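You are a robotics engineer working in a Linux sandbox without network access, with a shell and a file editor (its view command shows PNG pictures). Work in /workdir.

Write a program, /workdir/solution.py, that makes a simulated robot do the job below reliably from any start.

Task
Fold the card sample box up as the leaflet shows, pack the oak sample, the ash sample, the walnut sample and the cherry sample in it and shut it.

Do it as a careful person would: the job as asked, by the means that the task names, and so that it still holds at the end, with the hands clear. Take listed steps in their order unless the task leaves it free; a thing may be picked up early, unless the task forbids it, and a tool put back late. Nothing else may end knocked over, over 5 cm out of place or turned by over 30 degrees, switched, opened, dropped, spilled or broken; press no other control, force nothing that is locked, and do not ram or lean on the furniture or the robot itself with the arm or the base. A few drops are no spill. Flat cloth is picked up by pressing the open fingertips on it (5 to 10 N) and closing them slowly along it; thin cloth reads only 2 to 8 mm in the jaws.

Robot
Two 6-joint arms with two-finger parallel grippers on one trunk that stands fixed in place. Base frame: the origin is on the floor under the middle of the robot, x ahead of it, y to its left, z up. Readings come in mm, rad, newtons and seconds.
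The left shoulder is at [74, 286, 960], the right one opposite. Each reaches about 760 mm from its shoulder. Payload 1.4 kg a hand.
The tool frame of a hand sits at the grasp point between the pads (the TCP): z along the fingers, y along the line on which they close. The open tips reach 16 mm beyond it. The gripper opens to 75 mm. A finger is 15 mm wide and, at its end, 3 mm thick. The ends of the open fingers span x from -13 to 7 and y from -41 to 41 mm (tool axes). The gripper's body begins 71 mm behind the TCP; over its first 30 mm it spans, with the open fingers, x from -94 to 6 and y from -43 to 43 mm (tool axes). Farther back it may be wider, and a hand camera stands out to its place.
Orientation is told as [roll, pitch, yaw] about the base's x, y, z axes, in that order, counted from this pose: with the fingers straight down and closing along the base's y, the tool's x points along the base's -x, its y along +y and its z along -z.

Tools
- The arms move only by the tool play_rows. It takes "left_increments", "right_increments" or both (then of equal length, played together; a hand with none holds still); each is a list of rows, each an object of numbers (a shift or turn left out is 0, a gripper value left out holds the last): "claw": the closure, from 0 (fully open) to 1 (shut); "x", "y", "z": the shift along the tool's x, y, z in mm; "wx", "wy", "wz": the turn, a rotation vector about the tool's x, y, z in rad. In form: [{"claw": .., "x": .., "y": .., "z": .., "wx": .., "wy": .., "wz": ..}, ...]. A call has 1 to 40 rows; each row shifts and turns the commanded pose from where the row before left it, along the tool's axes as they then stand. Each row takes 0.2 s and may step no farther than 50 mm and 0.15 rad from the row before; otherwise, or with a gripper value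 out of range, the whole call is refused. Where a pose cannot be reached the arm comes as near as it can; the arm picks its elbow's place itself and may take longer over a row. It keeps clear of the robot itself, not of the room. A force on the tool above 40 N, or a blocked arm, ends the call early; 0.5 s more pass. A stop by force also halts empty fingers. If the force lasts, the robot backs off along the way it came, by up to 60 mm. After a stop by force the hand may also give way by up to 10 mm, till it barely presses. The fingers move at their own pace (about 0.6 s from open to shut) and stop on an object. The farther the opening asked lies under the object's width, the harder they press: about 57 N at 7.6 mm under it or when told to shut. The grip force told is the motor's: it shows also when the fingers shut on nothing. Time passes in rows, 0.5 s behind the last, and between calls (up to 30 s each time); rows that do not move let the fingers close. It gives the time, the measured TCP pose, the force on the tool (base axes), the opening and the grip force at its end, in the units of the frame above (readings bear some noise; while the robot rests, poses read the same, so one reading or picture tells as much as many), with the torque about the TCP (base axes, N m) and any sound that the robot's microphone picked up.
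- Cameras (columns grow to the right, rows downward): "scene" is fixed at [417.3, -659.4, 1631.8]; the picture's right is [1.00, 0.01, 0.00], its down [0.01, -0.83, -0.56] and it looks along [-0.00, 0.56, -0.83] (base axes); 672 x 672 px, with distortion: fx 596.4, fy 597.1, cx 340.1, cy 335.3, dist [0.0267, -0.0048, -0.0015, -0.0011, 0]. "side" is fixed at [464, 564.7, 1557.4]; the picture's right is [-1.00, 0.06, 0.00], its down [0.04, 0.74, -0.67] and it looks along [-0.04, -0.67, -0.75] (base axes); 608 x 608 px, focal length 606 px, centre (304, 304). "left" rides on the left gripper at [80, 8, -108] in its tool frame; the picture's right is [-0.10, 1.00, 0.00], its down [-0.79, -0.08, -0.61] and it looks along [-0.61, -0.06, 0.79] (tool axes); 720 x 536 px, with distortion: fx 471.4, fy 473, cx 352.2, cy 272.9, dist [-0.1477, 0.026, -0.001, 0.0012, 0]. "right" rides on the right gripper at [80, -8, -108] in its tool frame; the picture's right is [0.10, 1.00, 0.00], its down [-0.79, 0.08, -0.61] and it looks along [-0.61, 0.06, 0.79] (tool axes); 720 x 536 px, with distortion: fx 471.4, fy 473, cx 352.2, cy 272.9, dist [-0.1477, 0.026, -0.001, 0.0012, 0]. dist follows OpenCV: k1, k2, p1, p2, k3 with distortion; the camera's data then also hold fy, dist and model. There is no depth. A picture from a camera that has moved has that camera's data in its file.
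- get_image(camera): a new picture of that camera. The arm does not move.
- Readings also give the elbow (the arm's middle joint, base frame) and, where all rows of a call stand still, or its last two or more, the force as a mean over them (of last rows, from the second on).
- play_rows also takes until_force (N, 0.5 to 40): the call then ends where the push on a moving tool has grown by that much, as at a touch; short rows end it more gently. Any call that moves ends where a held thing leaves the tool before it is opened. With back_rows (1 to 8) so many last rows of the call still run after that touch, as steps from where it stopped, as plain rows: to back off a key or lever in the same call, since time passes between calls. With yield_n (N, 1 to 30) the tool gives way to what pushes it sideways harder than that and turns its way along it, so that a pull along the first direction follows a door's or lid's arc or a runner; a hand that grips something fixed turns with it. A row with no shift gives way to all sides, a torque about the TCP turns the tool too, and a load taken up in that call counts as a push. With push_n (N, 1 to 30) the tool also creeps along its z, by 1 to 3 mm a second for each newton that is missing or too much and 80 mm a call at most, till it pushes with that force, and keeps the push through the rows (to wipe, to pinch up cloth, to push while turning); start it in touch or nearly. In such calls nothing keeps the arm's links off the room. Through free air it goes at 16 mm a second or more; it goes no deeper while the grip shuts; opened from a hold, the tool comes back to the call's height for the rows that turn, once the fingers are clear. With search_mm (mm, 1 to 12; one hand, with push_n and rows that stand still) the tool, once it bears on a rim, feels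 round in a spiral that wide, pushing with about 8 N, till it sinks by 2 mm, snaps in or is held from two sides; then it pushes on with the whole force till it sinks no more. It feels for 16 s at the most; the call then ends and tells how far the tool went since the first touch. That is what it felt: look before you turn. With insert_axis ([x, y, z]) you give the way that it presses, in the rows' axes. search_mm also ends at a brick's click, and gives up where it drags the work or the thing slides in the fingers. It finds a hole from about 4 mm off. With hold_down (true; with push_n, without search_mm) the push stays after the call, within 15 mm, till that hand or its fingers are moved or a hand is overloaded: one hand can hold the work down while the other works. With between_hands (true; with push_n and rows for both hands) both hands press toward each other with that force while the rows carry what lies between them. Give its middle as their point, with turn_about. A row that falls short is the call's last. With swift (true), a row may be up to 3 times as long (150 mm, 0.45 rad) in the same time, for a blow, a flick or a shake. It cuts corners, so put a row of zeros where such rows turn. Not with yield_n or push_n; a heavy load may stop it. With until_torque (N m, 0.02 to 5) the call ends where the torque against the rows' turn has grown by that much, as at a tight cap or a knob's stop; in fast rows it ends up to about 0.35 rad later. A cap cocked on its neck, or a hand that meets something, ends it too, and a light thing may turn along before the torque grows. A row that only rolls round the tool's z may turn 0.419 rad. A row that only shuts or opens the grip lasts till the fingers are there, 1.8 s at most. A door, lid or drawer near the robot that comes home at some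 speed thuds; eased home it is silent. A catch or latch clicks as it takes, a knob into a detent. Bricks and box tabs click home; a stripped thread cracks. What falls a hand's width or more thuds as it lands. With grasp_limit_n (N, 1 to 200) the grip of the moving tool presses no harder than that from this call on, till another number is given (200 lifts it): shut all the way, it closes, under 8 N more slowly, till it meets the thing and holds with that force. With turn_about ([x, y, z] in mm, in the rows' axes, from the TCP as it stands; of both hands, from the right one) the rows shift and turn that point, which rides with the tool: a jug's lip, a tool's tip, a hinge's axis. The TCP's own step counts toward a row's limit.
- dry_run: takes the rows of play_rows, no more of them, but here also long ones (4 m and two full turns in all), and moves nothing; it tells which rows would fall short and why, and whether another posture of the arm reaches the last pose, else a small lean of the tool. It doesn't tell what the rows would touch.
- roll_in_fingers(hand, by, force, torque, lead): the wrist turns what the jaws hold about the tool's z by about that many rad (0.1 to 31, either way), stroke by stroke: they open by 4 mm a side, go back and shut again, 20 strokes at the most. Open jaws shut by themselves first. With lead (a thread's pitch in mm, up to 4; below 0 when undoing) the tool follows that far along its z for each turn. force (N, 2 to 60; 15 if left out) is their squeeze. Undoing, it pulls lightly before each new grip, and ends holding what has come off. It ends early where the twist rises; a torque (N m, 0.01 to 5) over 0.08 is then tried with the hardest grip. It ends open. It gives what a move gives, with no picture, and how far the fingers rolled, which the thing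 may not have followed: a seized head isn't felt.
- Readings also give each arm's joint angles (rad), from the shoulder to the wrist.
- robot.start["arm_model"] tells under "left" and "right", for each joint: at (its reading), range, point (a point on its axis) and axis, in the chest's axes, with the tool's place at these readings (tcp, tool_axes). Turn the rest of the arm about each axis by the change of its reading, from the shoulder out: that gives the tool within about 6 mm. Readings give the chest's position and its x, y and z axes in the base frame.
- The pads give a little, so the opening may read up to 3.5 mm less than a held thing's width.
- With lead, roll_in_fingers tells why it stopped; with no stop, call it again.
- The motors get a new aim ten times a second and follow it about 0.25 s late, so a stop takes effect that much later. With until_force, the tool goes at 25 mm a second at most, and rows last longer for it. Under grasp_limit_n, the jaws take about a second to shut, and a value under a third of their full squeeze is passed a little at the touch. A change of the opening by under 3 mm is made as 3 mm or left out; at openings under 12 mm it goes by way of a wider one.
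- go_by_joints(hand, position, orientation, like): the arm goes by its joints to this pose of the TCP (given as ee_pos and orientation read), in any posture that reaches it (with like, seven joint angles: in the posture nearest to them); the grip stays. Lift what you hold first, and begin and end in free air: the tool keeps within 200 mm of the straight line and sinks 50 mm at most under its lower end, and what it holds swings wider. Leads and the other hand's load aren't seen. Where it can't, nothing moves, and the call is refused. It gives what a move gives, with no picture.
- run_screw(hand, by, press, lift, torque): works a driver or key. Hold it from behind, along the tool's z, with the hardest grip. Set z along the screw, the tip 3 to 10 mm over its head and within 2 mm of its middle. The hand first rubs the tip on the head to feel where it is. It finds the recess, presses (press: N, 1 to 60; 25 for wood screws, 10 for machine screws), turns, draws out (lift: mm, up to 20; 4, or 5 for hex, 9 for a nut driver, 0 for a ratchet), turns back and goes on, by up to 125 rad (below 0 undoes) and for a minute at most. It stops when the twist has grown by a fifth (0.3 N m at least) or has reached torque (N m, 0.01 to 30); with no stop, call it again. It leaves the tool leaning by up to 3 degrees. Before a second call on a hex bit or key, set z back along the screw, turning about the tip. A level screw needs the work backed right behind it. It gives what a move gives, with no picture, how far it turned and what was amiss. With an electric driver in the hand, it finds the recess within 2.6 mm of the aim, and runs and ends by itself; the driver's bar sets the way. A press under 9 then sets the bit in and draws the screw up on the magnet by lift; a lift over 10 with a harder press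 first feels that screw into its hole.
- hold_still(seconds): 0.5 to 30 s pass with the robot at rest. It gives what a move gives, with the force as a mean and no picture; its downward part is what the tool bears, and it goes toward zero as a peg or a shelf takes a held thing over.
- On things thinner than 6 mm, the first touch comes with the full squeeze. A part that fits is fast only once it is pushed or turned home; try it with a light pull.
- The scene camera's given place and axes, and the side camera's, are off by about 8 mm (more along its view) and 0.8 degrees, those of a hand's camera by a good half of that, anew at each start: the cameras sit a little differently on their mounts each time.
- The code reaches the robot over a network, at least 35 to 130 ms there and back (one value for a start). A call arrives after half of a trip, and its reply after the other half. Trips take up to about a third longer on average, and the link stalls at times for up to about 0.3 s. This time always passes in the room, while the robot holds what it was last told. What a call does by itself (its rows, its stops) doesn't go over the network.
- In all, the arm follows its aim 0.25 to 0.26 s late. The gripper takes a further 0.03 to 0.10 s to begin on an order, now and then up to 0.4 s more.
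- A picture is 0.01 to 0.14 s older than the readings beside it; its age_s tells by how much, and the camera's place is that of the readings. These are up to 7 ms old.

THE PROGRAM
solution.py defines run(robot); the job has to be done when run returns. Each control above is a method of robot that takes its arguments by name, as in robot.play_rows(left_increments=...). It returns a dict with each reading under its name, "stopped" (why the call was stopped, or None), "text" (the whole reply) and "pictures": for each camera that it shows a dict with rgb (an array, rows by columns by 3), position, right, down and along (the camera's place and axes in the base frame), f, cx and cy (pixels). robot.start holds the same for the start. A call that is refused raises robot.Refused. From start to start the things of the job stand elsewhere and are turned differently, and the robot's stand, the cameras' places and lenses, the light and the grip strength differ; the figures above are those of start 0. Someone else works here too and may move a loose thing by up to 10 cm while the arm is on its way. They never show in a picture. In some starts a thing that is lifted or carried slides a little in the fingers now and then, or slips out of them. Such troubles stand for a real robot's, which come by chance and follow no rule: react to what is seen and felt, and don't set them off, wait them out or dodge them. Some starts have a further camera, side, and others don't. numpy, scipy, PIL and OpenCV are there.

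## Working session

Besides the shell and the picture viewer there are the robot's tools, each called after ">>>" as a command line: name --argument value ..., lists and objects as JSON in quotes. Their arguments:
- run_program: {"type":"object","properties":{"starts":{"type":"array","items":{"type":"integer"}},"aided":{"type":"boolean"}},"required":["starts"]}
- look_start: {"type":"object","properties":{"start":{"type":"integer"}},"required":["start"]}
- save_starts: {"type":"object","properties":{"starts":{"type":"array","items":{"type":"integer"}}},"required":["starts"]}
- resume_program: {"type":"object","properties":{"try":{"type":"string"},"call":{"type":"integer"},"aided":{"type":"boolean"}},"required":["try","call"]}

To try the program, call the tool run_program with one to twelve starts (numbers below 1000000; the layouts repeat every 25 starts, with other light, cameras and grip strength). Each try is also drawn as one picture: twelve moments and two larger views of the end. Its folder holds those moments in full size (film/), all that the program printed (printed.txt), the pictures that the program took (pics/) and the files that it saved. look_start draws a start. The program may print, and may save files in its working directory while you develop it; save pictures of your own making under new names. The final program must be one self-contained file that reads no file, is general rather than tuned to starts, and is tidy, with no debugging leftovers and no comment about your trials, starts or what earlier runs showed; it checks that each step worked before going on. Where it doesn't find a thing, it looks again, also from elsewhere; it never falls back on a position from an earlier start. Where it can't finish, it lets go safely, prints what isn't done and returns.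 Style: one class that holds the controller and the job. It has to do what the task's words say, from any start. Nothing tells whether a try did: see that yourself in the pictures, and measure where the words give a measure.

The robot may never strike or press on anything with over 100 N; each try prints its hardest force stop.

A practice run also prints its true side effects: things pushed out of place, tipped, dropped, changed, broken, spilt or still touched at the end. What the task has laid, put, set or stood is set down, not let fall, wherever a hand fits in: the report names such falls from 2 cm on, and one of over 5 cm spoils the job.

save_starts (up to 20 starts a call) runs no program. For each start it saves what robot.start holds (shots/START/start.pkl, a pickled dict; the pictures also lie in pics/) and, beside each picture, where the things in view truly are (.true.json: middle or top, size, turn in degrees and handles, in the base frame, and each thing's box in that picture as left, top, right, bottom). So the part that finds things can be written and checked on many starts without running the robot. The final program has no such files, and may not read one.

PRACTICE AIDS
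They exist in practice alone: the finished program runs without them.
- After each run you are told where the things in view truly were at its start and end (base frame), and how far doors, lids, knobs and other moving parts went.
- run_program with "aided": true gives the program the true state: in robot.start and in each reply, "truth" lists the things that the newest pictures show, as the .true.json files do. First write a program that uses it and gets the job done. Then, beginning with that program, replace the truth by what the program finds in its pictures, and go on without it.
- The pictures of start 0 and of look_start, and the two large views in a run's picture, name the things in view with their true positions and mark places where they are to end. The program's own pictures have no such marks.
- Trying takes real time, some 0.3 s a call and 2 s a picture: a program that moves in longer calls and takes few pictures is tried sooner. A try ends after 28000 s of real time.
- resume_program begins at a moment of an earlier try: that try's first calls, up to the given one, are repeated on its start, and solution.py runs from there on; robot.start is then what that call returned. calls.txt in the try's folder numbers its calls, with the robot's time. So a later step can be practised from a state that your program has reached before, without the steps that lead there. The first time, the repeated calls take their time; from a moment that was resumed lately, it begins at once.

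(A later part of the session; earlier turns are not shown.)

```bash
cd /workdir; cat src/8_fold.py src/9_job.py
```

```text
    # ------------------------------------------------------------------ sliding the box

    def toward_home(self, part):
        change = self.home - self.place
        return self.place + part * np.r_[change[:2], wrap(change[2])]

    def fingertip(self, hand, point, force=ZERO, free=()):
        """The shut fingers on a point of the base frame, leaning outward as far as the reach demands."""
        outward = (point - self.arms[hand].points[0]) * (1, 1, 0)
        lean = np.clip((size(outward) - 370) / 4.5, 0, 40)
        return Way(tool_pose(point, unit(outward) * sin(lean) - UP * cos(lean), -outward), 0, force, TIP, free)

    def pin_point(self, hand, panel_points):
        """The first of these points that lies flat on the table and within reach, here and at the working place."""
        frames = panel_frames(self.angles)
        for name, u, v in panel_points:
            ends = [carry(self.box_frame(place), (u, v, CARD)) for place in (self.place, self.home)]
            if frames[name][2, 2] > cos(5) and all(
                    end[0] > self.table_edge + 25 and self.reaches(hand, self.fingertip(hand, end)) for end in ends):
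                return np.array([u, v, CARD])
        raise RuntimeError(f'the {hand} hand cannot pin the box')

    def slide(self, _):
        """Pin the box near both ends with the fingertips and draw it toward its working place."""
        points = {self.front: self.pin_point(self.front, PINS[0]), self.rear: self.pin_point(self.rear, PINS[1])}

        def pin(hand, part, height=0, push=0, pull=0):
            start, point, end = (carry(self.box_frame(self.toward_home(share)), points[hand]) for share in (0, part, 1))
            return self.fingertip(hand, point + height * UP, pull * unit(end - start) - push * UP, [UP] if push else [])

        for hand in points:
            self.travel(hand, pin(hand, 0, 70))
        self.move({hand: pin(hand, 0, 8) for hand in points})
        self.move({hand: pin(hand, 0, 0, 4) for hand in points}, pace=GENTLY)
        self.servo({hand: pin(hand, 0, 0, 10) for hand in points}, settle=0)
        self.servo({hand: [pin(hand, part, 0, 10, 4) for part in np.linspace(0, 1, 4)] for hand in points}, step=10)
        self.move({hand: [pin(hand, 1, 0, 10), pin(hand, 1), pin(hand, 1, 70)] for hand in points}, step=15)
        self.place = self.toward_home(1)

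    def bring_home(self, tolerance):
        """Slide the box to its working place if it is off by more than this (x, y, heading)."""
        def there():
            return (abs(self.toward_home(1) - self.place) < tolerance).all()

        doing = self.doing
        self.step('sliding the box to its working place', there, self.slide, self.look, tries=7)
        self.doing = doing

    # ------------------------------------------------------------------ folding

    def hold(self, hand, stance, force):
        """Pin the box to the table with the shut fingers at (u, v, lean along u, lean along v, camera side)."""
        def pin(height, push=0):
            return self.stance(*stance[:2], CARD + height, *stance[2:], gap=0, force=-push * UP, free=[UP] if push else [])

        self.travel(hand, pin(80))
        self.move({hand: pin(8)})
        self.move({hand: [pin(0, 3), pin(0, force)]}, pace=GENTLY)
        way = pin(0, force)
        way.pose[:3, 3] += carry(self.true_pose(hand), TIP) - tip_of(way)
        self.holder, self.held = hand, way
        self.arms[hand].way = way

    def let_go(self, hand):
        """Take the working hand away, and then the one that holds the box."""
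        self.retire(hand)
        self.move({self.holder: [raised(self.held), raised(self.held, 80)]})
        self.holder = None

    def push(self, hand, ways, **options):
        """Work along the way points while the holding hand leans against the push."""
        counter = [self.held._replace(force=self.held.force - 0.8 * way.force * (1, 1, 0)) for way in ways]
        self.servo({hand: ways, self.holder: counter}, blind=self.holder, **options)

    def pinch(self, hand, name, top):
        """Break a crease with one hand: one tip bears on the card behind it, the other pad lifts the edge."""
        hinge, outward, length, side = FLAPS[name]
        behind = 67 - length

        def jaws(angle, gap=None, push=0, order=None, height=0, share=1):
            span = np.array([behind + length * cos(angle), length * sin(angle) - CARD])
            way = self.way(np.r_[hinge, CARD + height] - behind * outward, outward * span[1] - UP * span[0], side,
                           gap or size(span), pad=-outward)
            return Way(way.pose, order, -push * UP, way.at * (1, share, 1))

        self.travel(hand, jaws(0, 75, 0, 75, 60))
        self.move({hand: jaws(0, 75, 0, 75, 8)}, grasp_limit_n=200)
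        self.move({hand: jaws(0, 75, 10, share=0)}, step=4)
        self.move({hand: jaws(0, 75, 27, share=0.65)})
        self.move({hand: [jaws(0, None, 27, 0, share=0.65)] * 6}, grasp_limit_n=16)
        for angle in np.linspace(0, top, top // 7 + 1)[1:]:
            self.move({hand: jaws(angle, None, 27)}, turn=0.025)
        self.move({hand: [jaws(top, None, 27, 75)] + [jaws(top, 75, 27, 75)] * 2
                   + [jaws(top, 75, 0, 75), jaws(top, 75, 0, 75, 30), jaws(0, 75, 0, 75, 90)]})

    def fold(self, hand, name, along, top, tilt=0, overlap=10, last_force=8):
        """Take a raised edge on the outer pad of the open jaws and push it over to the angle `top`."""
        hinge, outward, length, side = FLAPS[name]
        hinge = np.r_[hinge, CARD / 2] + along * V

        def radial(angle):
            return outward * cos(angle) + UP * sin(angle)

        def pad(point, angle, force=ZERO):
            lean, down = np.interp(angle, [20, 90], [tilt / 3, tilt]), radial(-95.5)
            return self.way(np.r_[point[:2], max(point[2], 3)], down * cos(lean) - side * sin(lean),
                            side * cos(lean) + down * sin(lean), 75, force, outward)

        def on_edge(angle, clearance=0):
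            return hinge + length * radial(angle) - 1.5 * radial(angle + 90) - overlap * UP + clearance * outward

        def on_face(angle, clearance):
            return hinge + (length - overlap) * radial(angle) - clearance * radial(angle + 90)

        def pushing(angle):
            if angle < 83:
                lift, inward = np.interp(angle, [20, 45], [1.5, 0]), np.interp(angle, [30, 60], [5, 3.5])
                return pad(on_edge(angle), angle, lift * UP - inward * outward)
            force = np.interp(angle, [135, 150], [3.5, last_force]) * radial(angle + 90)
            return pad(on_face(angle, np.interp(angle, [100, 170], [1.5, 2])), angle, force)

        start = np.clip(self.angles[name] - 4, 16, 80)
        self.travel(hand, raised(pad(on_edge(start, 9), start), 40))
        self.move({hand: raised(pad(on_edge(start, 9), start), 8)})
        self.servo({hand: pad(on_edge(start, 8), start)})
        self.push(hand, [pushing(angle) for angle in np.linspace(start, top, int((top - start) / 8) + 1)], step=9)
        back = [pad(on_face(angle, 4), 90) for angle in np.linspace(top - 20, min(105, 0.57 * top + 12), 3)]
        clear = pad(hinge + outward * (22 + max(0, length * cos(top / 2) - 10)) + UP * (length - 6), 90)
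        self.move({hand: back + [clear, raised(clear, 25)]})
        self.let_go(hand)

    def touch(self, name, angles, point, lean, force=0, clearance=0):
        """The shut fingers against the outer face of a panel, their tip at this point of it."""
        panel = panel_frames(angles)[name]
        way = self.stance(*carry(panel, (*point, 0)), *lean, gap=0, force=force * panel[:3, 2])
        panel = self.box_frame() @ panel
        edges = carry(invert(panel) @ way.pose, FINGER_EDGES)
        outline = np.float32(PANELS[name].outline)
        facing = [cv2.pointPolygonTest(outline, (float(u), float(v)), True) > -1 for u, v, _ in edges]
        way.pose[:3, 3] -= (edges[facing, 2].max() + clearance) * panel[:3, 2]
        return way

    def fold_side(self, sign, top):
        self.hold(self.rear, (-42, 20, 0.12, -0.92, 135) if sign > 0 else (20, 55, 0.29, -0.7, 198), 19)
        self.fold(self.front, SIDES[sign] + ' side', 0 if sign > 0 else -6, top, -29 * sign)

    def hold_for_ears(self, end):
        """Hold the base from the other end; give the hand that works at this one."""
        if end == 'back':
            self.hold(self.front, (-10, -46, 0.16, 0.43, 226), 12)
            return self.rear
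        self.hold(self.rear, (4, 42, 0.11, -0.45, 172), 12)
        return self.front

    def fold_ear(self, sign, end, top):
        side, ear = f'{SIDES[sign]} side', f'{SIDES[sign]} {end} ear'
        point, start = (119 * sign, 113 if end == 'back' else -113), min(self.angles[ear], 75)

        def finger(angle, force=0, clearance=0):
            angles = {side: np.interp(angle, [110, 150], [self.angles[side], min(self.angles[side], 79)]), ear: angle}
            return self.touch(ear, angles, point, EAR_LEANS[ear], force, clearance)

        hand, first = self.hold_for_ears(end), finger(start - 8, 0, 4)
        self.travel(hand, raised(first, 60))
        self.move({hand: raised(first, 25)})
        self.servo({hand: first}, step=13)
        angles = np.linspace(start + 5, top, int((top - start) / 14) + 1)
        self.push(hand, [finger(angle, min(1, (angle - start) / 30)) for angle in angles], step=12)
        last = finger(65, 0, 4)
        self.move({hand: [finger(angle, 0, 2) for angle in np.linspace(top - 20, 70, 4)] + [last, raised(last, 55)]})
        self.let_go(hand)

    def right_side(self, sign, top):
        """Push a side that the ears have tilted outward upright again."""
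        side, start = SIDES[sign] + ' side', self.angles[SIDES[sign] + ' side']

        def finger(angle, force=0):
            return self.touch(side, {side: angle}, (124 * sign, -45), EAR_LEANS[SIDES[sign] + ' front ear'], force)

        hand = self.hold_for_ears('front')
        self.travel(hand, raised(finger(start - 14), 55))
        self.move({hand: finger(start - 14)})
        self.push(hand, [finger(start), finger(top, 2)])
        self.move({hand: [finger(75), raised(finger(75), 55)]})
        self.let_go(hand)

    def rolled(self):
        return sum(self.angles[name] for name in ROLL)

    def roll_angles(self, total, totals, walls):
        """How a total bend is shared by the front wall, its top and the inner wall."""
        wall = np.interp(total, totals, walls)
        top = max(self.angles['wall top'], np.interp(total, [22, 56, 160, 210, 240], [0, 7, 9, 16, 22]))
        return dict(zip(ROLL, (wall, top, total - wall - top)))

    def hook(self, u, angles, lean, gap, force):
        """The open jaws astride the front wall, the inner tip on the inner wall."""
        panel = panel_frames(angles)['inner wall']
        return self.way(carry(panel, (u, -162, 0)), V * sin(lean) - UP * cos(lean), -U, gap, force * panel[:3, 2], V)

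    def raise_front(self, _):
        """Get under the inner wall's edge and carry it up and over; the front wall rises behind it."""
        def angles(total):
            return self.roll_angles(total, [22, 65, 108, 155, 180], [0, 22, 58, 87, 91])

        hand, lean = self.front, V * sin(40) - UP * cos(40)
        _, v, z = carry(panel_frames(self.angles)['inner wall'], (0, -177.4, 0))
        outside, under = (self.way((0, v + shift, max(4, z - 14)), lean, gap=0) for shift in (-10, 3))
        lifting = [self.touch('inner wall', angles(total), (0, -167), (0, np.interp(total, [60, 110], [0.84, 0.58]), 180), 1.5)
                   for total in (45, 60, 75, 90, 100) if total > self.rolled()]
        rolling = [self.hook(0, angles(total), np.interp(total, [110, 180, 210, 240], [30, 27, 15, 0]),
                             np.interp(total, [100, 120, 180, 210, 240], [20, 46, 44, 39, 28]), 2)
                   for total in range(110, 221, 10)]
        self.hold(self.rear, (-10, 50, 0.11, -0.6, 172), 14)
        self.travel(hand, raised(outside, 70))
        self.move({hand: raised(outside, 12)}, grasp_limit_n=200)
        self.servo({hand: outside})
        self.push(hand, [under] + [at_least(way, TABLE + 4)._replace(force=way.force) for way in lifting] + rolling,
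                  step=12, settle=0, limit=6)
        self.move({hand: [raised(way) for way in rolling[:-8:-2]] + [raised(rolling[-7], 50)]})
        self.let_go(hand)

    def lock_front(self, attempt):
        """Roll the inner wall in, lay the palm on the fold, and work the jaws until the tabs drop into their slots."""
        hand, u, start, wall = self.front, -68, min(self.rolled(), 160), min(self.angles['front wall'], 80)

        def hooking(total, force=0):
            angles = self.roll_angles(total, [start - 14, start, 180, 210], [wall - 13, wall, 86, 89])
            lean, panels = np.interp(total, [180, 210, 240], [30, 17, 3]), panel_frames(angles)
            span = carry(panels['inner wall'], (u, -163, 0)) - carry(panels['front wall'], (u, -100, -1))
            normal = panels['front wall'][:3, 2]
            gap = np.clip(span @ normal / ((V * cos(lean) + UP * sin(lean)) @ normal), 12, 69)
            return self.hook(u, angles, lean, gap + np.interp(total, [150, 180], [6, 0]), force)

        def palm(tilt, v, z, gap, push=0):
            way = self.way((u, v, z), -UP * cos(tilt) - U * sin(tilt), gap=gap)
            return Way(way.pose, gap, -push * UP, PALM, [UP]) if push else way

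        self.hold(self.rear, (-10, 50, 0.11, -0.6, 172), 14)
        self.travel(hand, raised(hooking(start - 14), 40))
        self.move({hand: hooking(start - 14)}, grasp_limit_n=200)
        self.push(hand, [hooking(total, np.interp(total, [130, 180], [1, 4])) for total in np.linspace(start - 4, 230, 11)],
                  step=12, settle=0, limit=6)
        self.push(hand, [palm(12, -67, 30, 26), palm(22, -67, 28, 26), palm(29, -67, 26, 26)], limit=6)
        self.move({hand: [palm(29, -67, 25, 26, 24)] * 2})
        for gap in (16, 7, 14, 18) + (5, 15) * (4 + attempt) + (3,):
            self.move({hand: [palm(29, -73.2 + (gap - 9) / 3.5, 24, gap, 24)] * 4})
        self.move({hand: [palm(29, -73, 24, 40, 24)] * 3 + [palm(29, -73, 26, 40), palm(20, -73, 80, 40)]})
        self.let_go(hand)

    def fold_wing(self, sign, top):
        self.hold(self.front, (-33, 147, 0.17, 0.4, 137) if sign > 0 else (45, 172, 0.35, 0.71, 189), 21)
        self.fold(self.rear, SIDES[sign] + ' wing', 24, top, 29, 8, 4)

    def fold_flap(self, top):
        self.hold(self.front, (0, 20, 0.1, 0.3, 180), 17)
        self.fold(self.rear, 'flap', 0, top, 0, 8)

    def break_back(self, attempt):
        """Take the flap in the jaws and swing the lid up, pulling it straight, so that only the back wall's crease gives."""
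        hand, top = self.rear, 60 + 4 * attempt

        def jaws(angle, gap=None, force=0, out=13):
            flap = np.interp(angle, [0, 60], [self.angles['flap'] + 3, 35])
            panel, radial = panel_frames({'back wall': angle, 'flap': flap})['flap'], V * cos(angle) + UP * sin(angle)
            return self.way(carry(panel, (0, 267.6 + out, CARD / 2)), -panel[:3, 1], gap=gap,
                            force=force * (1.5 * radial + np.cross(U, radial)), free=[radial] if force else [])

        self.hold(self.front, (0, 14, 0.1, 0.53, 180), 14)
        self.travel(hand, jaws(0, 26, 0, 85))
        self.move({hand: jaws(0, 26, 0, 50)})
        self.servo({hand: jaws(0, 26)}, step=13)
        self.move({hand: [jaws(0, 0)] * 4}, grasp_limit_n=12)
        self.push(hand, [jaws(angle, None, 1) for angle in np.linspace(6, top, 8)], step=16, settle=0, limit=4)
        self.move({hand: [jaws(angle) for angle in (50, 40, 30, 20)] + [jaws(20, 30)] * 3 + [jaws(20, 30, 0, 70)]})
        self.let_go(hand)

    def raise_back(self, attempt):
        """Push the lid up from under the flap's fold until the back wall stands, and ease it back."""
        hand, start, top = self.rear, max(6, self.angles['back wall'] - 4), 94 + 3 * attempt

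        def finger(angle, force=0):
            lean = np.interp(angle, [20, 60], [45, 35])
            fold = carry(panel_frames({'back wall': angle, 'lid': self.angles['lid']})['lid'], (0, 268.5, 0))
            return self.finger_back(fold, -lean, 15, force * (UP * sin(lean) - V * cos(lean)), -1)

        self.hold(self.front, (0, 14, 0.1, 0.53, 180), 14)
        self.travel(hand, self.shifted(finger(start), 35, 110))
        self.move({hand: self.shifted(finger(start), 25, 12)}, grasp_limit_n=200)
        self.servo({hand: self.shifted(finger(start), 8, 0)}, step=13)
        self.push(hand, [finger(angle, 0.8) for angle in np.linspace(start, top, 11)], step=18, settle=0, limit=4)
        last = finger(30)
        self.move({hand: [finger(angle) for angle in range(80, 29, -10)] + [self.shifted(last, 25, 0), self.shifted(last, 35, 90)]})
        self.let_go(hand)

    # ------------------------------------------------------------------ shutting

    def finger_back(self, point, lean, depth, force=ZERO, facing=1):
        """The shut fingers leaning along v, their back (toward the lid or away) on this point, `depth` from the tip."""
        way = self.way(point, V * sin(lean) - UP * cos(lean), gap=0, force=force)
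        at = TIP + (0, facing * np.sign(way.pose[:3, 1] @ heading(self.place[2])) * thickness(depth), -depth)
        return way._replace(pose=way.pose @ frame(origin=TIP - at), at=at)

    def on_lid(self, total, force=0, forward=0):
        """The open jaws behind the lid: one finger's back pushes it, the other keeps the back wall from leaning out."""
        wall = min(90, total - self.angles['lid'])
        lean = np.interp(total - wall, [0, 68, 90], [35, 32, 26])
        reach = np.interp(total, [30, 60, 90, 120, 135, 158, 180], [128, 118, 105, 90, 78, 58, 60])
        lid = self.posed(self.place, {'back wall': wall, 'lid': total - wall})['lid']
        pose, toward_lid = self.way(ZERO, -V * sin(lean) - UP * cos(lean)).pose, heading(self.place[2])
        depths = np.arange(64.0)
        back = TIP - np.outer(depths, UP) - np.outer(33 + thickness(depths), V) * np.sign(pose[:3, 1] @ toward_lid)
        pose[:3, 3] += carry(lid, (0, 124.5 + reach, 0)) - carry(pose, back[0])
        local = carry(invert(lid) @ pose, back)
        contact = np.argmax(np.where(local[:, 1] < 268.5, local[:, 2], -99))
        pose[:3, 3] -= local[contact, 2] * lid[:3, 2]
        return Way(pose, 66, force * lid[:3, 2] - forward * toward_lid, back[contact])

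    def shut(self, _):
        """Lower the lid against a stop, bend the flap in by its edge, guide it past the front wall and press."""
        front, rear, start = self.front, self.rear, self.angles['back wall'] + self.angles['lid'] - 5

        def stop(v, z):
            return self.way((0, v, z), (0, 1, -1), gap=0)

        def on_flap(angle, force=0, clearance=0):
            edge = carry(panel_frames({'back wall': 90, 'lid': 68, 'flap': angle})['flap'], (0, 308.3, 0))
            return self.finger_back(edge - clearance * V, np.interp(angle, [70, 110], [6, 24]), 11,
                                    force * (V - UP * np.interp(angle, [50, 90], [0.35, 0])))

        self.travel(front, stop(-101, 90))
        self.move({front: stop(-86, 30)}, grasp_limit_n=200)
        self.servo({front: stop(-80, 30)})
        self.travel(rear, self.shifted(self.on_lid(start), 90, 80))
        self.move({rear: [self.shifted(self.on_lid(start), distance, 0) for distance in (70, 15)]}, grasp_limit_n=200)
        self.servo({rear: [self.on_lid(total, 1) for total in np.linspace(start, 158, 10)]}, step=16, settle=0, limit=4)
        self.move({front: [stop(-125, 35), on_flap(50, 0, 30), on_flap(50, 0, 12)]})
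        self.servo({front: on_flap(50, 0, 7)})
        bends = [(50, 1), (60, 2), (72, 2.5), (85, 3), (100, 3), (112, 3)]
        self.servo({front: [on_flap(*bend) for bend in bends], rear: [self.on_lid(158, 1.5, force) for _, force in bends]},
                   step=5, settle=0, limit=4)
        self.servo({front: self.finger_back((0, -57, 51), 28, 0, 3 * V),
                    rear: [self.on_lid(total, force, 3) for total, force in ((162, 5), (166, 7), (170, 8))]},
                   step=3, settle=0, limit=4)
        self.move({front: [self.finger_back((0, v, z), 30, 0) for v, z in ((-70, 60), (-100, 75), (-160, 120))],
                   rear: self.on_lid(170, 5)})
        self.servo({rear: [self.on_lid(175, 7), self.on_lid(180, 10)]}, settle=0, limit=4)
        self.move({rear: [self.on_lid(180, 18)] * 2})
        self.move({rear: [self.shifted(self.on_lid(180), *shift) for shift in ((0, 0), (8, 10), (30, 90))]})

    # ------------------------------------------------------------------ the job

    def step(self, doing, done, act, check, tries=4):
        """Act and check, until the pictures show that it is done."""
        self.doing = doing
        for attempt in range(tries):
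            if done():
                return
            try:
                act(attempt)
            except self.troubles as trouble:
                print(f'Stopped while {doing}: {trouble}')
                self.back_off()
            check()
        if not done():
            raise RuntimeError(f'{tries} tries did not do it')

    def bend(self, doing, hinges, goal, act, tolerance=(14, 30, 6)):
        """A step of folding, with the box at its working place: these hinges must stay bent this far in all."""
        def fold(attempt):
            if self.angles['back wall'] < 5:
                self.bring_home(tolerance)
            act(attempt)

        self.step(doing, lambda: sum(self.angles[name] for name in hinges) >= goal, fold, lambda: self.look(hinges))

    def crease(self):
        for name, top, goal in (('far side', 48, 8), ('near side', 43, 8), ('inner wall', 64, 11),
                                ('far wing', 50, 9), ('near wing', 50, 9), ('flap', 50, 9)):
            hand = self.front if FLAPS[name].hinge[1] < 0 else self.rear
            self.bend(f'creasing the {name}', [name], goal, lambda _: self.pinch(hand, name, top),
                      (7, 20, 2.5) if 'near' in name else (14, 30, 6))

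    def fold_tray(self):
        for sign, side in SIDES.items():
            self.bend(f'folding the {side} side up', [side + ' side'], 80,
                      lambda attempt: self.fold_side(sign, 155 + 4 * attempt))
        for end, goal in (('back', 78), ('front', 80)):
            for sign, side in SIDES.items():
                self.bend(f'folding the {side} {end} ear in', [f'{side} {end} ear'], goal,
                          lambda attempt: self.fold_ear(sign, end, 158 + 4 * attempt))
        self.right_sides()
        self.bend('raising the front wall', ROLL, 105, self.raise_front)
        self.right_sides()
        self.bend('rolling the inner wall in', ROLL, 262, self.lock_front)

    def right_sides(self):
        for sign, side in SIDES.items():
            self.bend(f'setting the {side} side upright', [side + ' side'], 79,
                      lambda attempt: self.right_side(sign, 96 + 3 * attempt))

    def fold_lid(self):
        for sign, side in SIDES.items():
            self.bend(f'folding the {side} wing', [side + ' wing'], 90,
                      lambda attempt: self.fold_wing(sign, 166 + 2 * attempt))
        self.bend('folding the flap', ['flap'], 48, lambda attempt: self.fold_flap(110 + 8 * attempt))
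        self.bend('creasing the back wall', ['back wall'], 5, self.break_back)
        self.bend('raising the back wall', ['back wall'], 25, self.raise_back)

    def work(self):
        self.survey()
        for wood in WOODS:
            self.make_room(wood)
        self.bring_home((10, 15, 4))
        self.sight_blank(9, 0)
        self.crease()
        self.fold_tray()
        self.fold_lid()
        hands = {wood: self.hand_for(wood) for wood in WOODS}
        for hand in (self.front, self.rear):
            for wood, u in zip((wood for wood in WOODS if hands[wood] == hand), (38, -38)):
                self.pack(hand, wood, u)
        self.bend('shutting the box', ['back wall', 'lid'], 174, self.shut)

    def finish(self):
        """Do the job; where it cannot be done, let go and say so."""
        try:
            self.work()
        except self.troubles as trouble:
            print(f'Not finished: gave up while {self.doing} ({trouble}); this and the later steps are not done.')
            try:
                self.back_off()
            except self.troubles as further:
                print(f'The hands could not be lifted clear: {further}')
        else:
            print('The box is folded, packed and shut.')


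def run(robot):
    BoxPacker(robot).finish()
```

```bash
cd /workdir; for s in 1 2 5 8 12 19; do echo "=== $s"; grep -E "^  P " runs/060_start$s/log.txt | cut -c1-230; done
```

```text
=== 1
  P B far side from 0 65/15 4:64.9/14 7:64.6/14 12:64.4/12 16:64.2/11 20:63.7/15 24:63.2/13 28:62.8/10 9:42.3/0
  P C near side from 0 65/12 4:64.6/12 8:64.4/11 12:64.2/9 17:63.9/7 22:61.9/12 26:61.4/9 30:60.7/6 34:58.2/7 35:52.9/7 14:35.4/0
  P D inner wall from 0 64/19 2:64.2/18 4:63.9/17 6:63.7/22 8:63.5/20 10:63.0/18 12:54.5/9
  P A inner wall from -1 63/15 2:62.8/14 4:62.6/13 6:62.3/12 8:62.1/11 10:61.9/16 12:61.4/14 14:61.0/12 16:53.6/8
  P B inner wall from 1 65/11 3:64.6/10 4:64.4/10 7:64.4/15 9:63.9/14 11:63.7/12 13:63.2/10 16:62.8/14 18:62.1/11 20:54.1/7
  P C inner wall from 4 64/11 6:64.4/10 8:64.2/8 10:63.9/7 13:63.5/10 15:63.0/7 17:62.6/9 19:62.1/10 22:61.4/6 26:60.5/7 29:59.6/7 32:54.1/6 33:48.1/4 39:46.7/10 43:46.5/8 48:46.0/10 52:45.8/7
  P D far wing from 0 65/22 4:65.1/20 8:65.1/19 12:64.9/18 17:64.4/20 21:63.9/18 6:43.5/0
  P A far wing from 6 67/11 11:67.2/16 15:66.7/15 18:66.5/12 23:66.0/10 27:65.3/14 31:64.6/10 36:63.9/12 38:52.4/8
  P B near wing from 0 63/13 3:63.0/13 8:62.8/12 11:62.6/10 16:62.3/16 20:61.9/14 24:61.4/11 28:61.0/16 32:60.3/11 36:59.1/12 31:36.3/16
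  P C flap from 0 68/13 3:67.6/13 7:67.4/12 12:67.2/11 16:66.7/9 21:64.4/12 26:63.9/8 9:44.4/0
=== 2
  P C far side from 0 63/12 4:63.4/12 7:63.4/11 11:63.0/10 14:62.7/8 19:62.4/10 3:35.0/0
  P D far side from 3 64/17 8:64.0/18 11:63.7/17 13:63.4/18 17:63.4/17 21:63.0/17 22:52.1/8
  P A far side from 6 66/16 10:65.7/15 14:65.3/14 18:65.0/12 23:63.4/10 20:51.5/10
  P B near side from 0 63/15 4:62.7/14 8:62.7/14 12:62.4/12 17:62.0/10 21:61.4/16 25:61.1/14 29:60.7/10 10:49.8/0
  P C inner wall from 0 64/14 1:64.0/13 4:63.7/13 6:63.7/11 8:63.4/9 10:63.0/7 -0:44.2/0
  P D inner wall from -0 63/17 1:63.4/17 4:63.0/17 6:62.7/18 8:62.4/17 10:62.4/18 12:57.4/10 13:49.2/9
  P A inner wall from -0 63/16 2:63.4/15 4:63.0/14 6:63.0/13 8:62.7/12 9:62.4/10 12:62.0/15 14:61.7/14 16:61.1/11 18:53.1/8
  P B inner wall from 3 63/16 5:63.4/15 7:63.0/14 10:62.4/11 12:62.0/9 14:61.7/15 16:61.4/12 18:61.1/10 20:49.8/8
=== 5
  P B far side from 0 67/15 4:66.9/14 8:66.7/13 12:66.2/16 16:65.9/14 20:65.6/15 24:65.1/12 28:60.3/10 9:45.0/0
  P C near side from 0 64/14 4:63.4/13 8:63.2/12 12:62.9/11 17:62.6/9 21:62.2/7 6:31.8/0
  P D near side from 6 63/18 10:62.7/17 15:62.4/20 20:62.1/18 24:58.7/16 26:50.1/10
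  P A inner wall from 0 64/14 2:64.0/13 4:63.8/12 6:63.5/15 8:63.4/13 10:62.9/15 12:62.6/13 15:62.1/15 18:58.9/11 21:53.0/10 24:47.5/6 30:47.0/14 34:46.7/12 39:46.4/14 45:45.9/15 49:45.4/13 51:41.4/15
  P B far wing from 0 67/14 5:66.6/13 8:66.6/12 12:66.2/15 17:65.8/13 21:65.4/14 26:64.6/15 29:64.2/12 34:60.5/11 36:56.3/10 38:52.8/10 34:39.7/9
  P C near wing from 0 63/14 4:62.7/14 8:62.6/13 12:62.2/12 16:62.1/10 20:61.6/8 25:59.8/15 28:59.4/12 32:58.9/9 37:57.4/11 41:57.0/7 44:55.4/10 47:52.2/9
  P D flap from 0 64/19 4:63.8/19 8:63.7/18 13:63.4/20 16:62.9/19 21:62.6/21 26:61.8/18 29:54.2/12
=== 8
  P A far side from 0 66/13 4:65.5/12 8:65.5/12 11:65.1/10 16:64.7/15 19:64.4/13 3:43.3/0
  P B far side from 3 66/14 8:65.5/13 12:65.5/11 14:65.1/11 17:64.7/17 22:64.4/14 26:64.0/12 30:62.4/11 29:53.4/6
  P C near side from 0 64/8 3:63.6/8 8:63.6/7 12:63.2/10 16:62.8/9 21:62.4/6 25:62.0/10 29:61.2/7 33:60.8/9 38:60.1/10 42:59.3/6
  P D inner wall from 0 64/17 2:64.0/17 4:63.6/18 6:63.6/17 8:63.2/17 10:62.8/17 12:61.2/17 13:57.3/10 16:48.0/8
  P A inner wall from 2 64/16 5:64.4/15 7:64.0/14 9:64.0/12 10:63.6/11 13:63.2/17 15:62.8/15 17:62.4/12 20:60.8/12 24:59.3/11 28:52.3/9 33:46.4/15 36:45.6/9 42:42.5/17 45:42.5/17 49:42.5/17 52:42.5/16
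  P B far wing from 0 66/14 4:65.5/14 7:65.1/13 12:65.1/11 16:64.7/17 20:64.4/14 25:63.6/11 29:63.2/15 34:62.4/12 37:60.8/11 41:59.3/10 42:51.5/9
  P C near wing from 0 66/12 4:66.3/11 8:65.9/11 12:65.9/9 16:65.5/7 21:65.1/10 25:64.7/8 30:64.0/9 34:63.2/10 39:62.0/10 44:61.2/10 48:60.1/10 52:58.9/9
  P D flap from 0 65/17 3:64.7/18 7:64.7/18 12:64.4/17 16:64.0/18 21:63.6/17 25:62.8/18 30:62.0/17 34:57.7/12 36:53.0/10 36:44.5/10
=== 12
  P A far side from 0 64/14 4:63.6/14 8:63.6/13 11:63.3/14 15:62.9/13 19:62.5/13 23:62.2/15 27:61.8/12 30:57.0/10 10:35.9/0
  P B near side from 0 64/13 5:63.6/13 9:63.3/15 13:63.3/13 17:62.5/15 22:62.2/13 26:61.8/14 30:61.4/14 35:60.7/13 40:59.9/12 41:53.3/8
  P C inner wall from 0 65/8 1:64.8/8 4:64.8/7 6:64.4/14 8:64.4/13 10:64.0/11 12:63.3/9 14:63.3/7 15:61.8/10 16:61.4/8 19:59.9/8 21:57.7/8 24:55.9/7 26:50.7/7 29:46.6/14 33:46.6/13 37:46.2/11
  P D far wing from 0 67/19 4:67.3/18 8:67.0/20 13:66.6/18 17:66.2/20 21:65.9/18 25:58.8/11
  P A far wing from 7 67/15 11:66.6/14 15:66.2/15 20:65.9/13 24:65.1/14 28:64.8/14 32:64.0/14 37:62.9/15 41:59.6/10 43:54.8/9 44:47.4/8
  P B near wing from 0 64/14 4:63.6/14 8:63.6/12 12:63.3/14 16:62.9/13 20:62.5/14 25:62.2/14 29:61.4/14 33:60.7/14 39:59.9/13 42:55.9/10 40:47.0/8
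  P C flap from 0 64/11 4:64.0/10 8:64.0/10 12:63.6/8 16:63.3/7 21:62.9/14 25:62.2/11 29:61.8/8 34:61.0/12 38:59.9/9 42:58.5/9 45:56.6/9 50:54.4/7
=== 19
  P D far side from 0 67/18 4:66.8/18 8:66.5/17 12:66.1/20 17:65.8/18 4:50.4/0
  P A far side from 4 67/14 8:66.8/13 10:66.8/16 14:66.5/15 17:66.1/13 22:65.5/14 26:65.1/16 30:64.8/13 34:59.8/9 35:54.2/8 30:44.4/6
  P B near side from 0 63/15 4:62.6/14 8:62.3/13 12:61.9/15 16:61.6/13 21:61.2/14 25:60.9/12 29:60.2/14 33:56.7/11 34:51.1/9 34:44.1/15
  P C inner wall from 0 65/14 1:64.8/13 4:64.4/12 6:64.4/12 8:64.0/10 10:63.7/8 12:61.9/14 14:61.2/11 15:61.2/10 15:60.5/7 14:57.7/7 15:55.3/8 16:52.1/7 16:49.3/7 21:47.2/10 25:47.2/9 28:46.9/8
  P D inner wall from 8 62/18 12:61.2/20 14:60.9/18 16:59.1/18 18:51.1/13
  P A inner wall from 10 61/13 12:60.9/15 15:60.2/13 17:59.8/13 19:59.1/14 22:58.4/14 24:54.2/11 26:49.3/10 27:45.8/10 32:44.4/14 35:44.4/12 45:42.7/14 51:42.0/14 59:38.5/14 63:38.1/14 67:38.1/12 73:36.0/12
  P B far wing from 0 67/14 4:66.8/14 8:66.8/16 12:66.5/14 16:66.1/12 21:65.5/14 26:64.8/15 30:64.0/15 35:63.3/14 38:59.8/9 40:55.6/9 41:49.3/9 38:39.5/9
  P C near wing from 0 64/11 4:63.7/10 7:63.3/10 12:63.3/8 15:63.0/7 20:62.6/8 24:61.9/10 28:61.6/7 33:60.9/7 37:59.8/8 41:59.1/7 46:58.1/10 50:57.0/9
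  P D flap from 0 64/21 3:63.7/20 9:63.3/20 12:63.3/18 17:62.6/20 22:62.3/17 26:61.6/19 29:55.6/14 30:47.6/12
```

```bash
cd /workdir; cat wrap.py; grep -v "^  P " runs/060_start5/log.txt | cut -c1-250 | head -90
```

```text
"""dev wrapper round final.BoxPacker: truth logging/override, trace, checkpoints"""
import os,re,pickle,shutil,time,traceback,copy
os.environ['OMP_NUM_THREADS']=os.environ['OPENBLAS_NUM_THREADS']='1'
import numpy as np,cv2
cv2.setNumThreads(1)
import final
from final import *
np.set_printoptions(precision=1,suppress=True,linewidth=200)
SHORT={n:''.join(w[0] for w in n.split()) for n in HINGES}; SHORT.update({'far side':'fs','flap':'flap','lid':'lid','far wing':'Fw','near wing':'Nw'})
I=lambda v:str(np.round(v).astype(int).tolist()).replace(' ','')
def tname(n,mirror):
    far,near=('right','left')[::mirror]
    return {'flap':'lid flap'}.get(n,n.replace('wing','lid wing').replace('far',far).replace('near',near))
class Proxy:
    def __init__(s,robot): s.r=robot; s.start=robot.start; s.Refused=robot.Refused; s.T={}; s.seen=set(); s.calls=0; s.dev=None; s.note(robot.start)
    def note(s,r):
        for l in r.get('text','').split('\n'):
            if re.search('sound|click|hear|thud|micro',l): print('   SOUND',l[:150])
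        if 'truth' not in r: return
        s.seen=set()
        for t in r['truth']:
            n=t['name'].replace('card sample box','').strip(); o=s.T.get(n); s.T[n]=t; s.seen.add(n)
            if o and (n=='' or 'sample' in n) and s.dev and size(np.subtract(o['centre'],t['centre']))>20 and s.dev.act not in('slide','transfer'): print('   JUMP',n or 'box',I(o['centre']),I(t['centre']),'call',s.calls,s.dev.act)
    def __getattr__(s,name):
        def call(**kw):
            r=getattr(s.r,name)(**kw); s.calls+=1; s.note(r)
            if s.dev and 'left_ee_pos' in r: s.dev.reading=r; s.dev.trace()
            if name=='get_image': r['pictures'][kw['camera']]['call']=s.calls
            return r
        return call
class Dev(BoxPacker):
    vision=False; fake=False; stop=None; act=''
    def __init__(s,robot,ck=None):
        p=Proxy(robot); s.G=np.eye(4); s.count=0; s.skip=0; s.depth=0; s.looks=0; s.t0=time.time()
        if ck:
            o=pickle.load(open(ck,'rb')); p.T,p.calls=o.pop('T'),o.pop('calls'); p.start=dict(robot.start,pictures=o.pop('cams')); s.__dict__.update(o); s.skip=s.count; s.count=0; s.t0=time.time()
            s.robot=p; s.troubles=(RuntimeError,robot.Refused); print('resumed at call',p.calls)
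            if 'left_ee_pos' in robot.start and not s.fake: assert np.allclose(robot.start['left_ee_pos'],s.reading['left_ee_pos'],atol=3),'wrong checkpoint'
        else: super().__init__(p)
        p.dev=s
        if not s.fake: shutil.copy('/workdir/final.py','final_used.py')
    def true_place(s):
        T=s.robot.T; b=T['']; a=np.radians(b['yaw']); c=complex(*b['centre'][:2]); seen=s.robot.seen
        pv={'left side':(-91.6,0),'right side':(91.6,0),'front wall':(0,-76.6),'back wall':(0,76.6)}; flat=lambda n:n in seen and abs(T[n]['now'])<3
        if flat('back wall'): pv['lid']=(0,124.5)
        if flat('back wall') and flat('lid'): pv['lid flap']=(0,267.6)
        if flat('front wall'): pv['wall top']=(0,-124.5)
        A=np.array([complex(*p) for n,p in pv.items() if n in seen]+[0]); Z=np.array([complex(*T[n]['pivot'][:2]) for n in pv if n in seen]+[c])
        if len(A)>=4: a=np.angle(((Z-Z.mean())*np.conj(A-A.mean())).sum()); c=Z.mean()-A.mean()*np.exp(1j*a)
        return s.mine(np.array([c.real,c.imag,np.degrees(a)+90]))
    def mine(s,p): return np.r_[carry(s.G,[p[0],p[1],0])[:2],wrap(p[2]+np.degrees(np.arctan2(s.G[1,0],s.G[0,0])))]
    def true_angles(s): return {n:float(s.robot.T.get(tname(n,s.mirror),{}).get('now',0)) for n in HINGES}
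    def true_sample(s,w): t=s.robot.T[w+' sample']; return s.mine([*t['centre'][:2],t['yaw']-90])
    def ang(s,A,seen=False): return ' '.join('%s=%.0f'%(SHORT[n],a) for n,a in A.items() if abs(a)>1.5 and (not seen or tname(n,s.mirror) in s.robot.seen))
    def trace(s):
        if s.fake or '' not in s.robot.T or not hasattr(s,'doing'): return
        B=s.box_frame(); o=[]
        for h in(s.front,s.rear):
            a=s.arms[h]; w=a.way; T=s.true_pose(h); q=s.read_joints(h); J=s.jacobian(h,q,w.at)[1][:3]/1000
            F=np.linalg.lstsq(J.T/(STIFFNESS*FRICTION)[:,None],(a.sent_joints-q)/FRICTION,rcond=None)[0]; R=B[:3,:3].T
            o.append('p%s e%s F%s w%s g%.0f/%.0f'%(I(carry(invert(B),carry(w.pose,w.at))),I(R@(carry(T,w.at)-carry(w.pose,w.at))),I(R@F),I(R@(w.force+a.extra)),s.read_gap(h),s.reading[h+'_grasp_force']))
        p=s.true_place()
        with open('trace.txt','a') as f: print(s.robot.calls,s.act,'|',' | '.join(o),'| box',I(np.r_[carry(invert(B),[*p[:2],0])[:2],wrap(p[2]-s.place[2])]),s.robot.T[''].get('tilt') or '',s.ang(s.true_angles(),True),file=f)
    def survey(s):
        if s.skip: return
        super().survey()
        if '' in s.robot.T: print('edge %d home %s'%(s.table_edge,I(s.home)),'samples err',[I(np.r_[(p-s.true_sample(w))[:2],wrap((p-s.true_sample(w))[2])]) for w,p in s.samples.items() if w+' sample' in s.robot.T])
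        s.count=0; s.save('survey')
    def sight_blank(s,*a):
        if a[0]==6: return super().sight_blank(*a)
        s.count+=1
        if s.count<=s.skip: return
        s.act='sight'; super().sight_blank(*a); s.save('sighted')
    def calibrate(s):
        super().calibrate(); o=''
        if '' in s.robot.T: s.G=np.eye(4); p=s.true_place(); s.G=s.box_frame()@invert(s.box_frame(p)); o='place err %s'%(s.place-p)
        for h in HANDS:
            E=np.array([difference(x.view.pose,s.camera_pose(x.view)) for x in s.sightings if x.view.camera==h]); o+=' | %s n%d res %s cam %s'%(h[0],len(E),np.median(abs(E[:,:3]),0),s.arms[h].error[12:15])
        print('calib',o)
        pickle.dump([(s.light(x.view),x.doubt,x.seen,x.round,x.place) for x in s.sightings],open('sightings.pkl','wb'))
    @staticmethod
    def light(v): return SimpleNamespace(**{k:x for k,x in vars(v).items() if k not in('colour','card','brown','lens')},lens={k:x for k,x in v.lens.items() if k!='rgb'})
    def track(s,views,hinges):
        if '' not in s.robot.T: return super().track(views,hinges)
        place,A=s.true_place(),s.true_angles(); s.looks+=1
        pickle.dump(dict(views=[s.light(v) for v in views],colour=s.table_colour,prior=(s.place.copy(),dict(s.angles)),true=(place,A),hinges=hinges,mirror=s.mirror,doing=s.doing,act=s.act,home=s.home,packed=set(s.packed)),open('look_%02d.pkl'%s.looks,'wb'))
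        ch={n:a for n,a in A.items() if abs(a-s.told.get(n,0))>2.5} if hasattr(s,'told') else A; s.told=A
        o='%d %s> %s %s'%(s.robot.calls,s.act,I(np.r_[(place-s.home)[:2],wrap(place[2]-s.home[2])]),' '.join('%s=%.0f'%(SHORT[n],a) for n,a in ch.items() if abs(a)>1.5 or hasattr(s,'first')))
        s.first=1
        if s.vision:
            super().track(views,hinges); o+=' | err %s %s'%(np.r_[(s.place-place)[:2],wrap(s.place[2]-place[2])],' '.join('%s%+.0f'%(SHORT[n],s.angles[n]-a) for n,a in A.items() if abs(s.angles[n]-a)>3.5))
        else: s.place,s.angles=place,A
        print(o)
    def step(s,doing,*a,**k):
        if s.depth: return super().step(doing,*a,**k)
        s.count+=1
        if s.count<=s.skip: return
        if s.stop and s.stop in doing: raise KeyboardInterrupt
        s.depth=1; n=s.robot.calls
        try: super().step(doing,*a,**k)
        finally: s.depth=0
        if s.robot.calls>n: s.save(doing)
    def save(s,doing):
        if s.fake: return
        o={k:v for k,v in s.__dict__.items() if k not in('robot','troubles')}; o['reading']={k:v for k,v in s.reading.items() if k!='pictures'}
        o['sightings']=[SimpleNamespace(**dict(vars(x),view=s.light(x.view))) for x in s.sightings]
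        if doing=='survey': o['count']=1e-9
        pickle.dump(dict(o,T=s.robot.T,calls=s.robot.calls,cams=dict.fromkeys(s.robot.start['pictures'])),open('ck_%04d.pkl'%s.robot.calls,'wb'))
        with open('steps.txt','a') as f: print(s.robot.calls,doing,'%.0fs'%(time.time()-s.t0),file=f)
    def back_off(s):
        print('   back_off at call',s.robot.calls,s.act); super().back_off()
def _tag(name):
    def f(s,*a,**k):
        s.act=name; return getattr(super(Dev,s),name)(*a,**k)
    setattr(Dev,name,f)
for n in 'slide pinch fold_side fold_ear right_side raise_front lock_front fold_wing fold_flap break_back raise_back shut transfer hover'.split(): _tag(n)
def go(robot,cks=None,cls=None,**kw):
    st=int(re.search(r'start(\d+)',os.getcwd()).group(1)) if 'start' in os.getcwd() else -1; ck=(cks or {}).get(st)
    for k,v in kw.items(): setattr(Dev,k,v)
    import sys; out=sys.stdout; sys.stdout=open('log.txt','w',buffering=1)
    Dev.st=st; s=(cls or Dev)(robot,ck and '/workdir/runs/%03d_start%d/ck_%04d.pkl'%(ck[0],st,ck[1]))
    try: s.finish()
    except KeyboardInterrupt: print('stop')
    except Exception: print(traceback.format_exc()[-1200:])
    print('calls',s.robot.calls,'real %.0f s cpu %.0f s'%(time.time()-s.t0,time.process_time())); sys.stdout=out; print(s.doing)
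calib place err [-0.8  0.3 -0. ] | l n6 res [0.4 0.3 0.5] cam [-6.1  1.2 -0.8] | r n5 res [0.6 0.2 0.3] cam [ -3.7  -1.5 -10.1]
edge 309 home [394,-115,93] samples err ['[2,-1,0]', '[-1,1,1]', '[2,-1,0]', '[-2,3,0]']
119 slide> [15,3,-7] 
142 slide> [8,2,-1] 
calib place err [-0.9 -0.6  0.1] | l n15 res [0.6 0.4 0.5] cam [-6.4  1.1  0.3] | r n14 res [0.3 0.4 0.3] cam [ -3.5  -1.4 -10.3]
222 pinch> [9,0,-1] fs=9
239 slide> [2,0,0] 
257 pinch> [1,1,0] ns=6
274 pinch> [3,1,0] 
302 pinch> [3,5,0] iw=23
325 pinch> [1,4,0] Fw=17
349 pinch> [1,3,0] Nw=21
368 pinch> [1,5,0] flap=10
407 fold_side> [-2,2,-2] fs=82 ffe=-7 fbe=-8
447 fold_side> [0,1,0] ns=84 nfe=-19 nbe=-19
483 fold_ear> [-1,1,0] fs=72 fbe=82
522 fold_ear> [-1,1,0] ns=73 nbe=86
558 fold_ear> [-1,1,0] ffe=88
593 fold_ear> [-1,0,0] nfe=86
617 right_side> [-1,0,0] fs=83
644 right_side> [-2,-1,0] ns=84
689 raise_front> [-1,-1,0] fw=51 iw=62
   SOUND heard: click, click
748 lock_front> [-2,0,0] fw=89 wt=90 iw=89 fs=89 ns=89 nfe=90
790 fold_wing> [1,3,1] Fw=95
830 fold_wing> [1,4,1] Nw=89
864 fold_wing> [1,5,1] Nw=98
898 fold_flap> [1,5,1] flap=61
933 break_back> [2,5,1] bw=17 flap=55
973 raise_back> [1,5,1] bw=36 fbe=84
1005 transfer> [1,6,0] 
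in box oak 0.47763824 [   0.     0.  -179.5]
1029 transfer> [1,6,0] 
in box ash 0.55994666 [  -3.     0.  -179.5]
1055 transfer> [1,6,0] 
in box cherry 0.61982983 [ 0.   9.  -4.5]
1081 transfer> [1,6,0] 
1134 transfer> [1,6,0] 
in box walnut 0.38249975 [ 0.   9.  -3.5]
1159 transfer> [1,6,1] 
1223 shut> [0,-3,0] bw=52 lid=52 flap=24 fbe=87
   JUMP cherry sample [437,-104,751] [439,-124,751] call 1241 shut
   JUMP box [405,-143,749] [405,-136,772] call 1267 shut
   JUMP oak sample [443,-170,762] [442,-126,779] call 1267 shut
   JUMP ash sample [364,-167,761] [363,-128,779] call 1267 shut
   JUMP walnut sample [362,-123,757] [364,-87,761] call 1267 shut
   JUMP cherry sample [440,-121,757] [439,-86,761] call 1267 shut
   JUMP box [405,-136,772] [401,-139,741] call 1268 shut
   JUMP oak sample [442,-126,779] [439,-134,751] call 1268 shut
   JUMP ash sample [363,-128,779] [361,-135,751] call 1268 shut
1275 shut> [6,-25,-2] bw=56
1328 shut> [17,-43,-2] flap=12 Fw=92
1380 shut> [25,-48,-3] bw=62 flap=20
Not finished: gave up while shutting the box (4 tries did not do it); this and the later steps are not done.
   back_off at call 1380 shut
calls 1382 real 2357 s cpu 71 s
```

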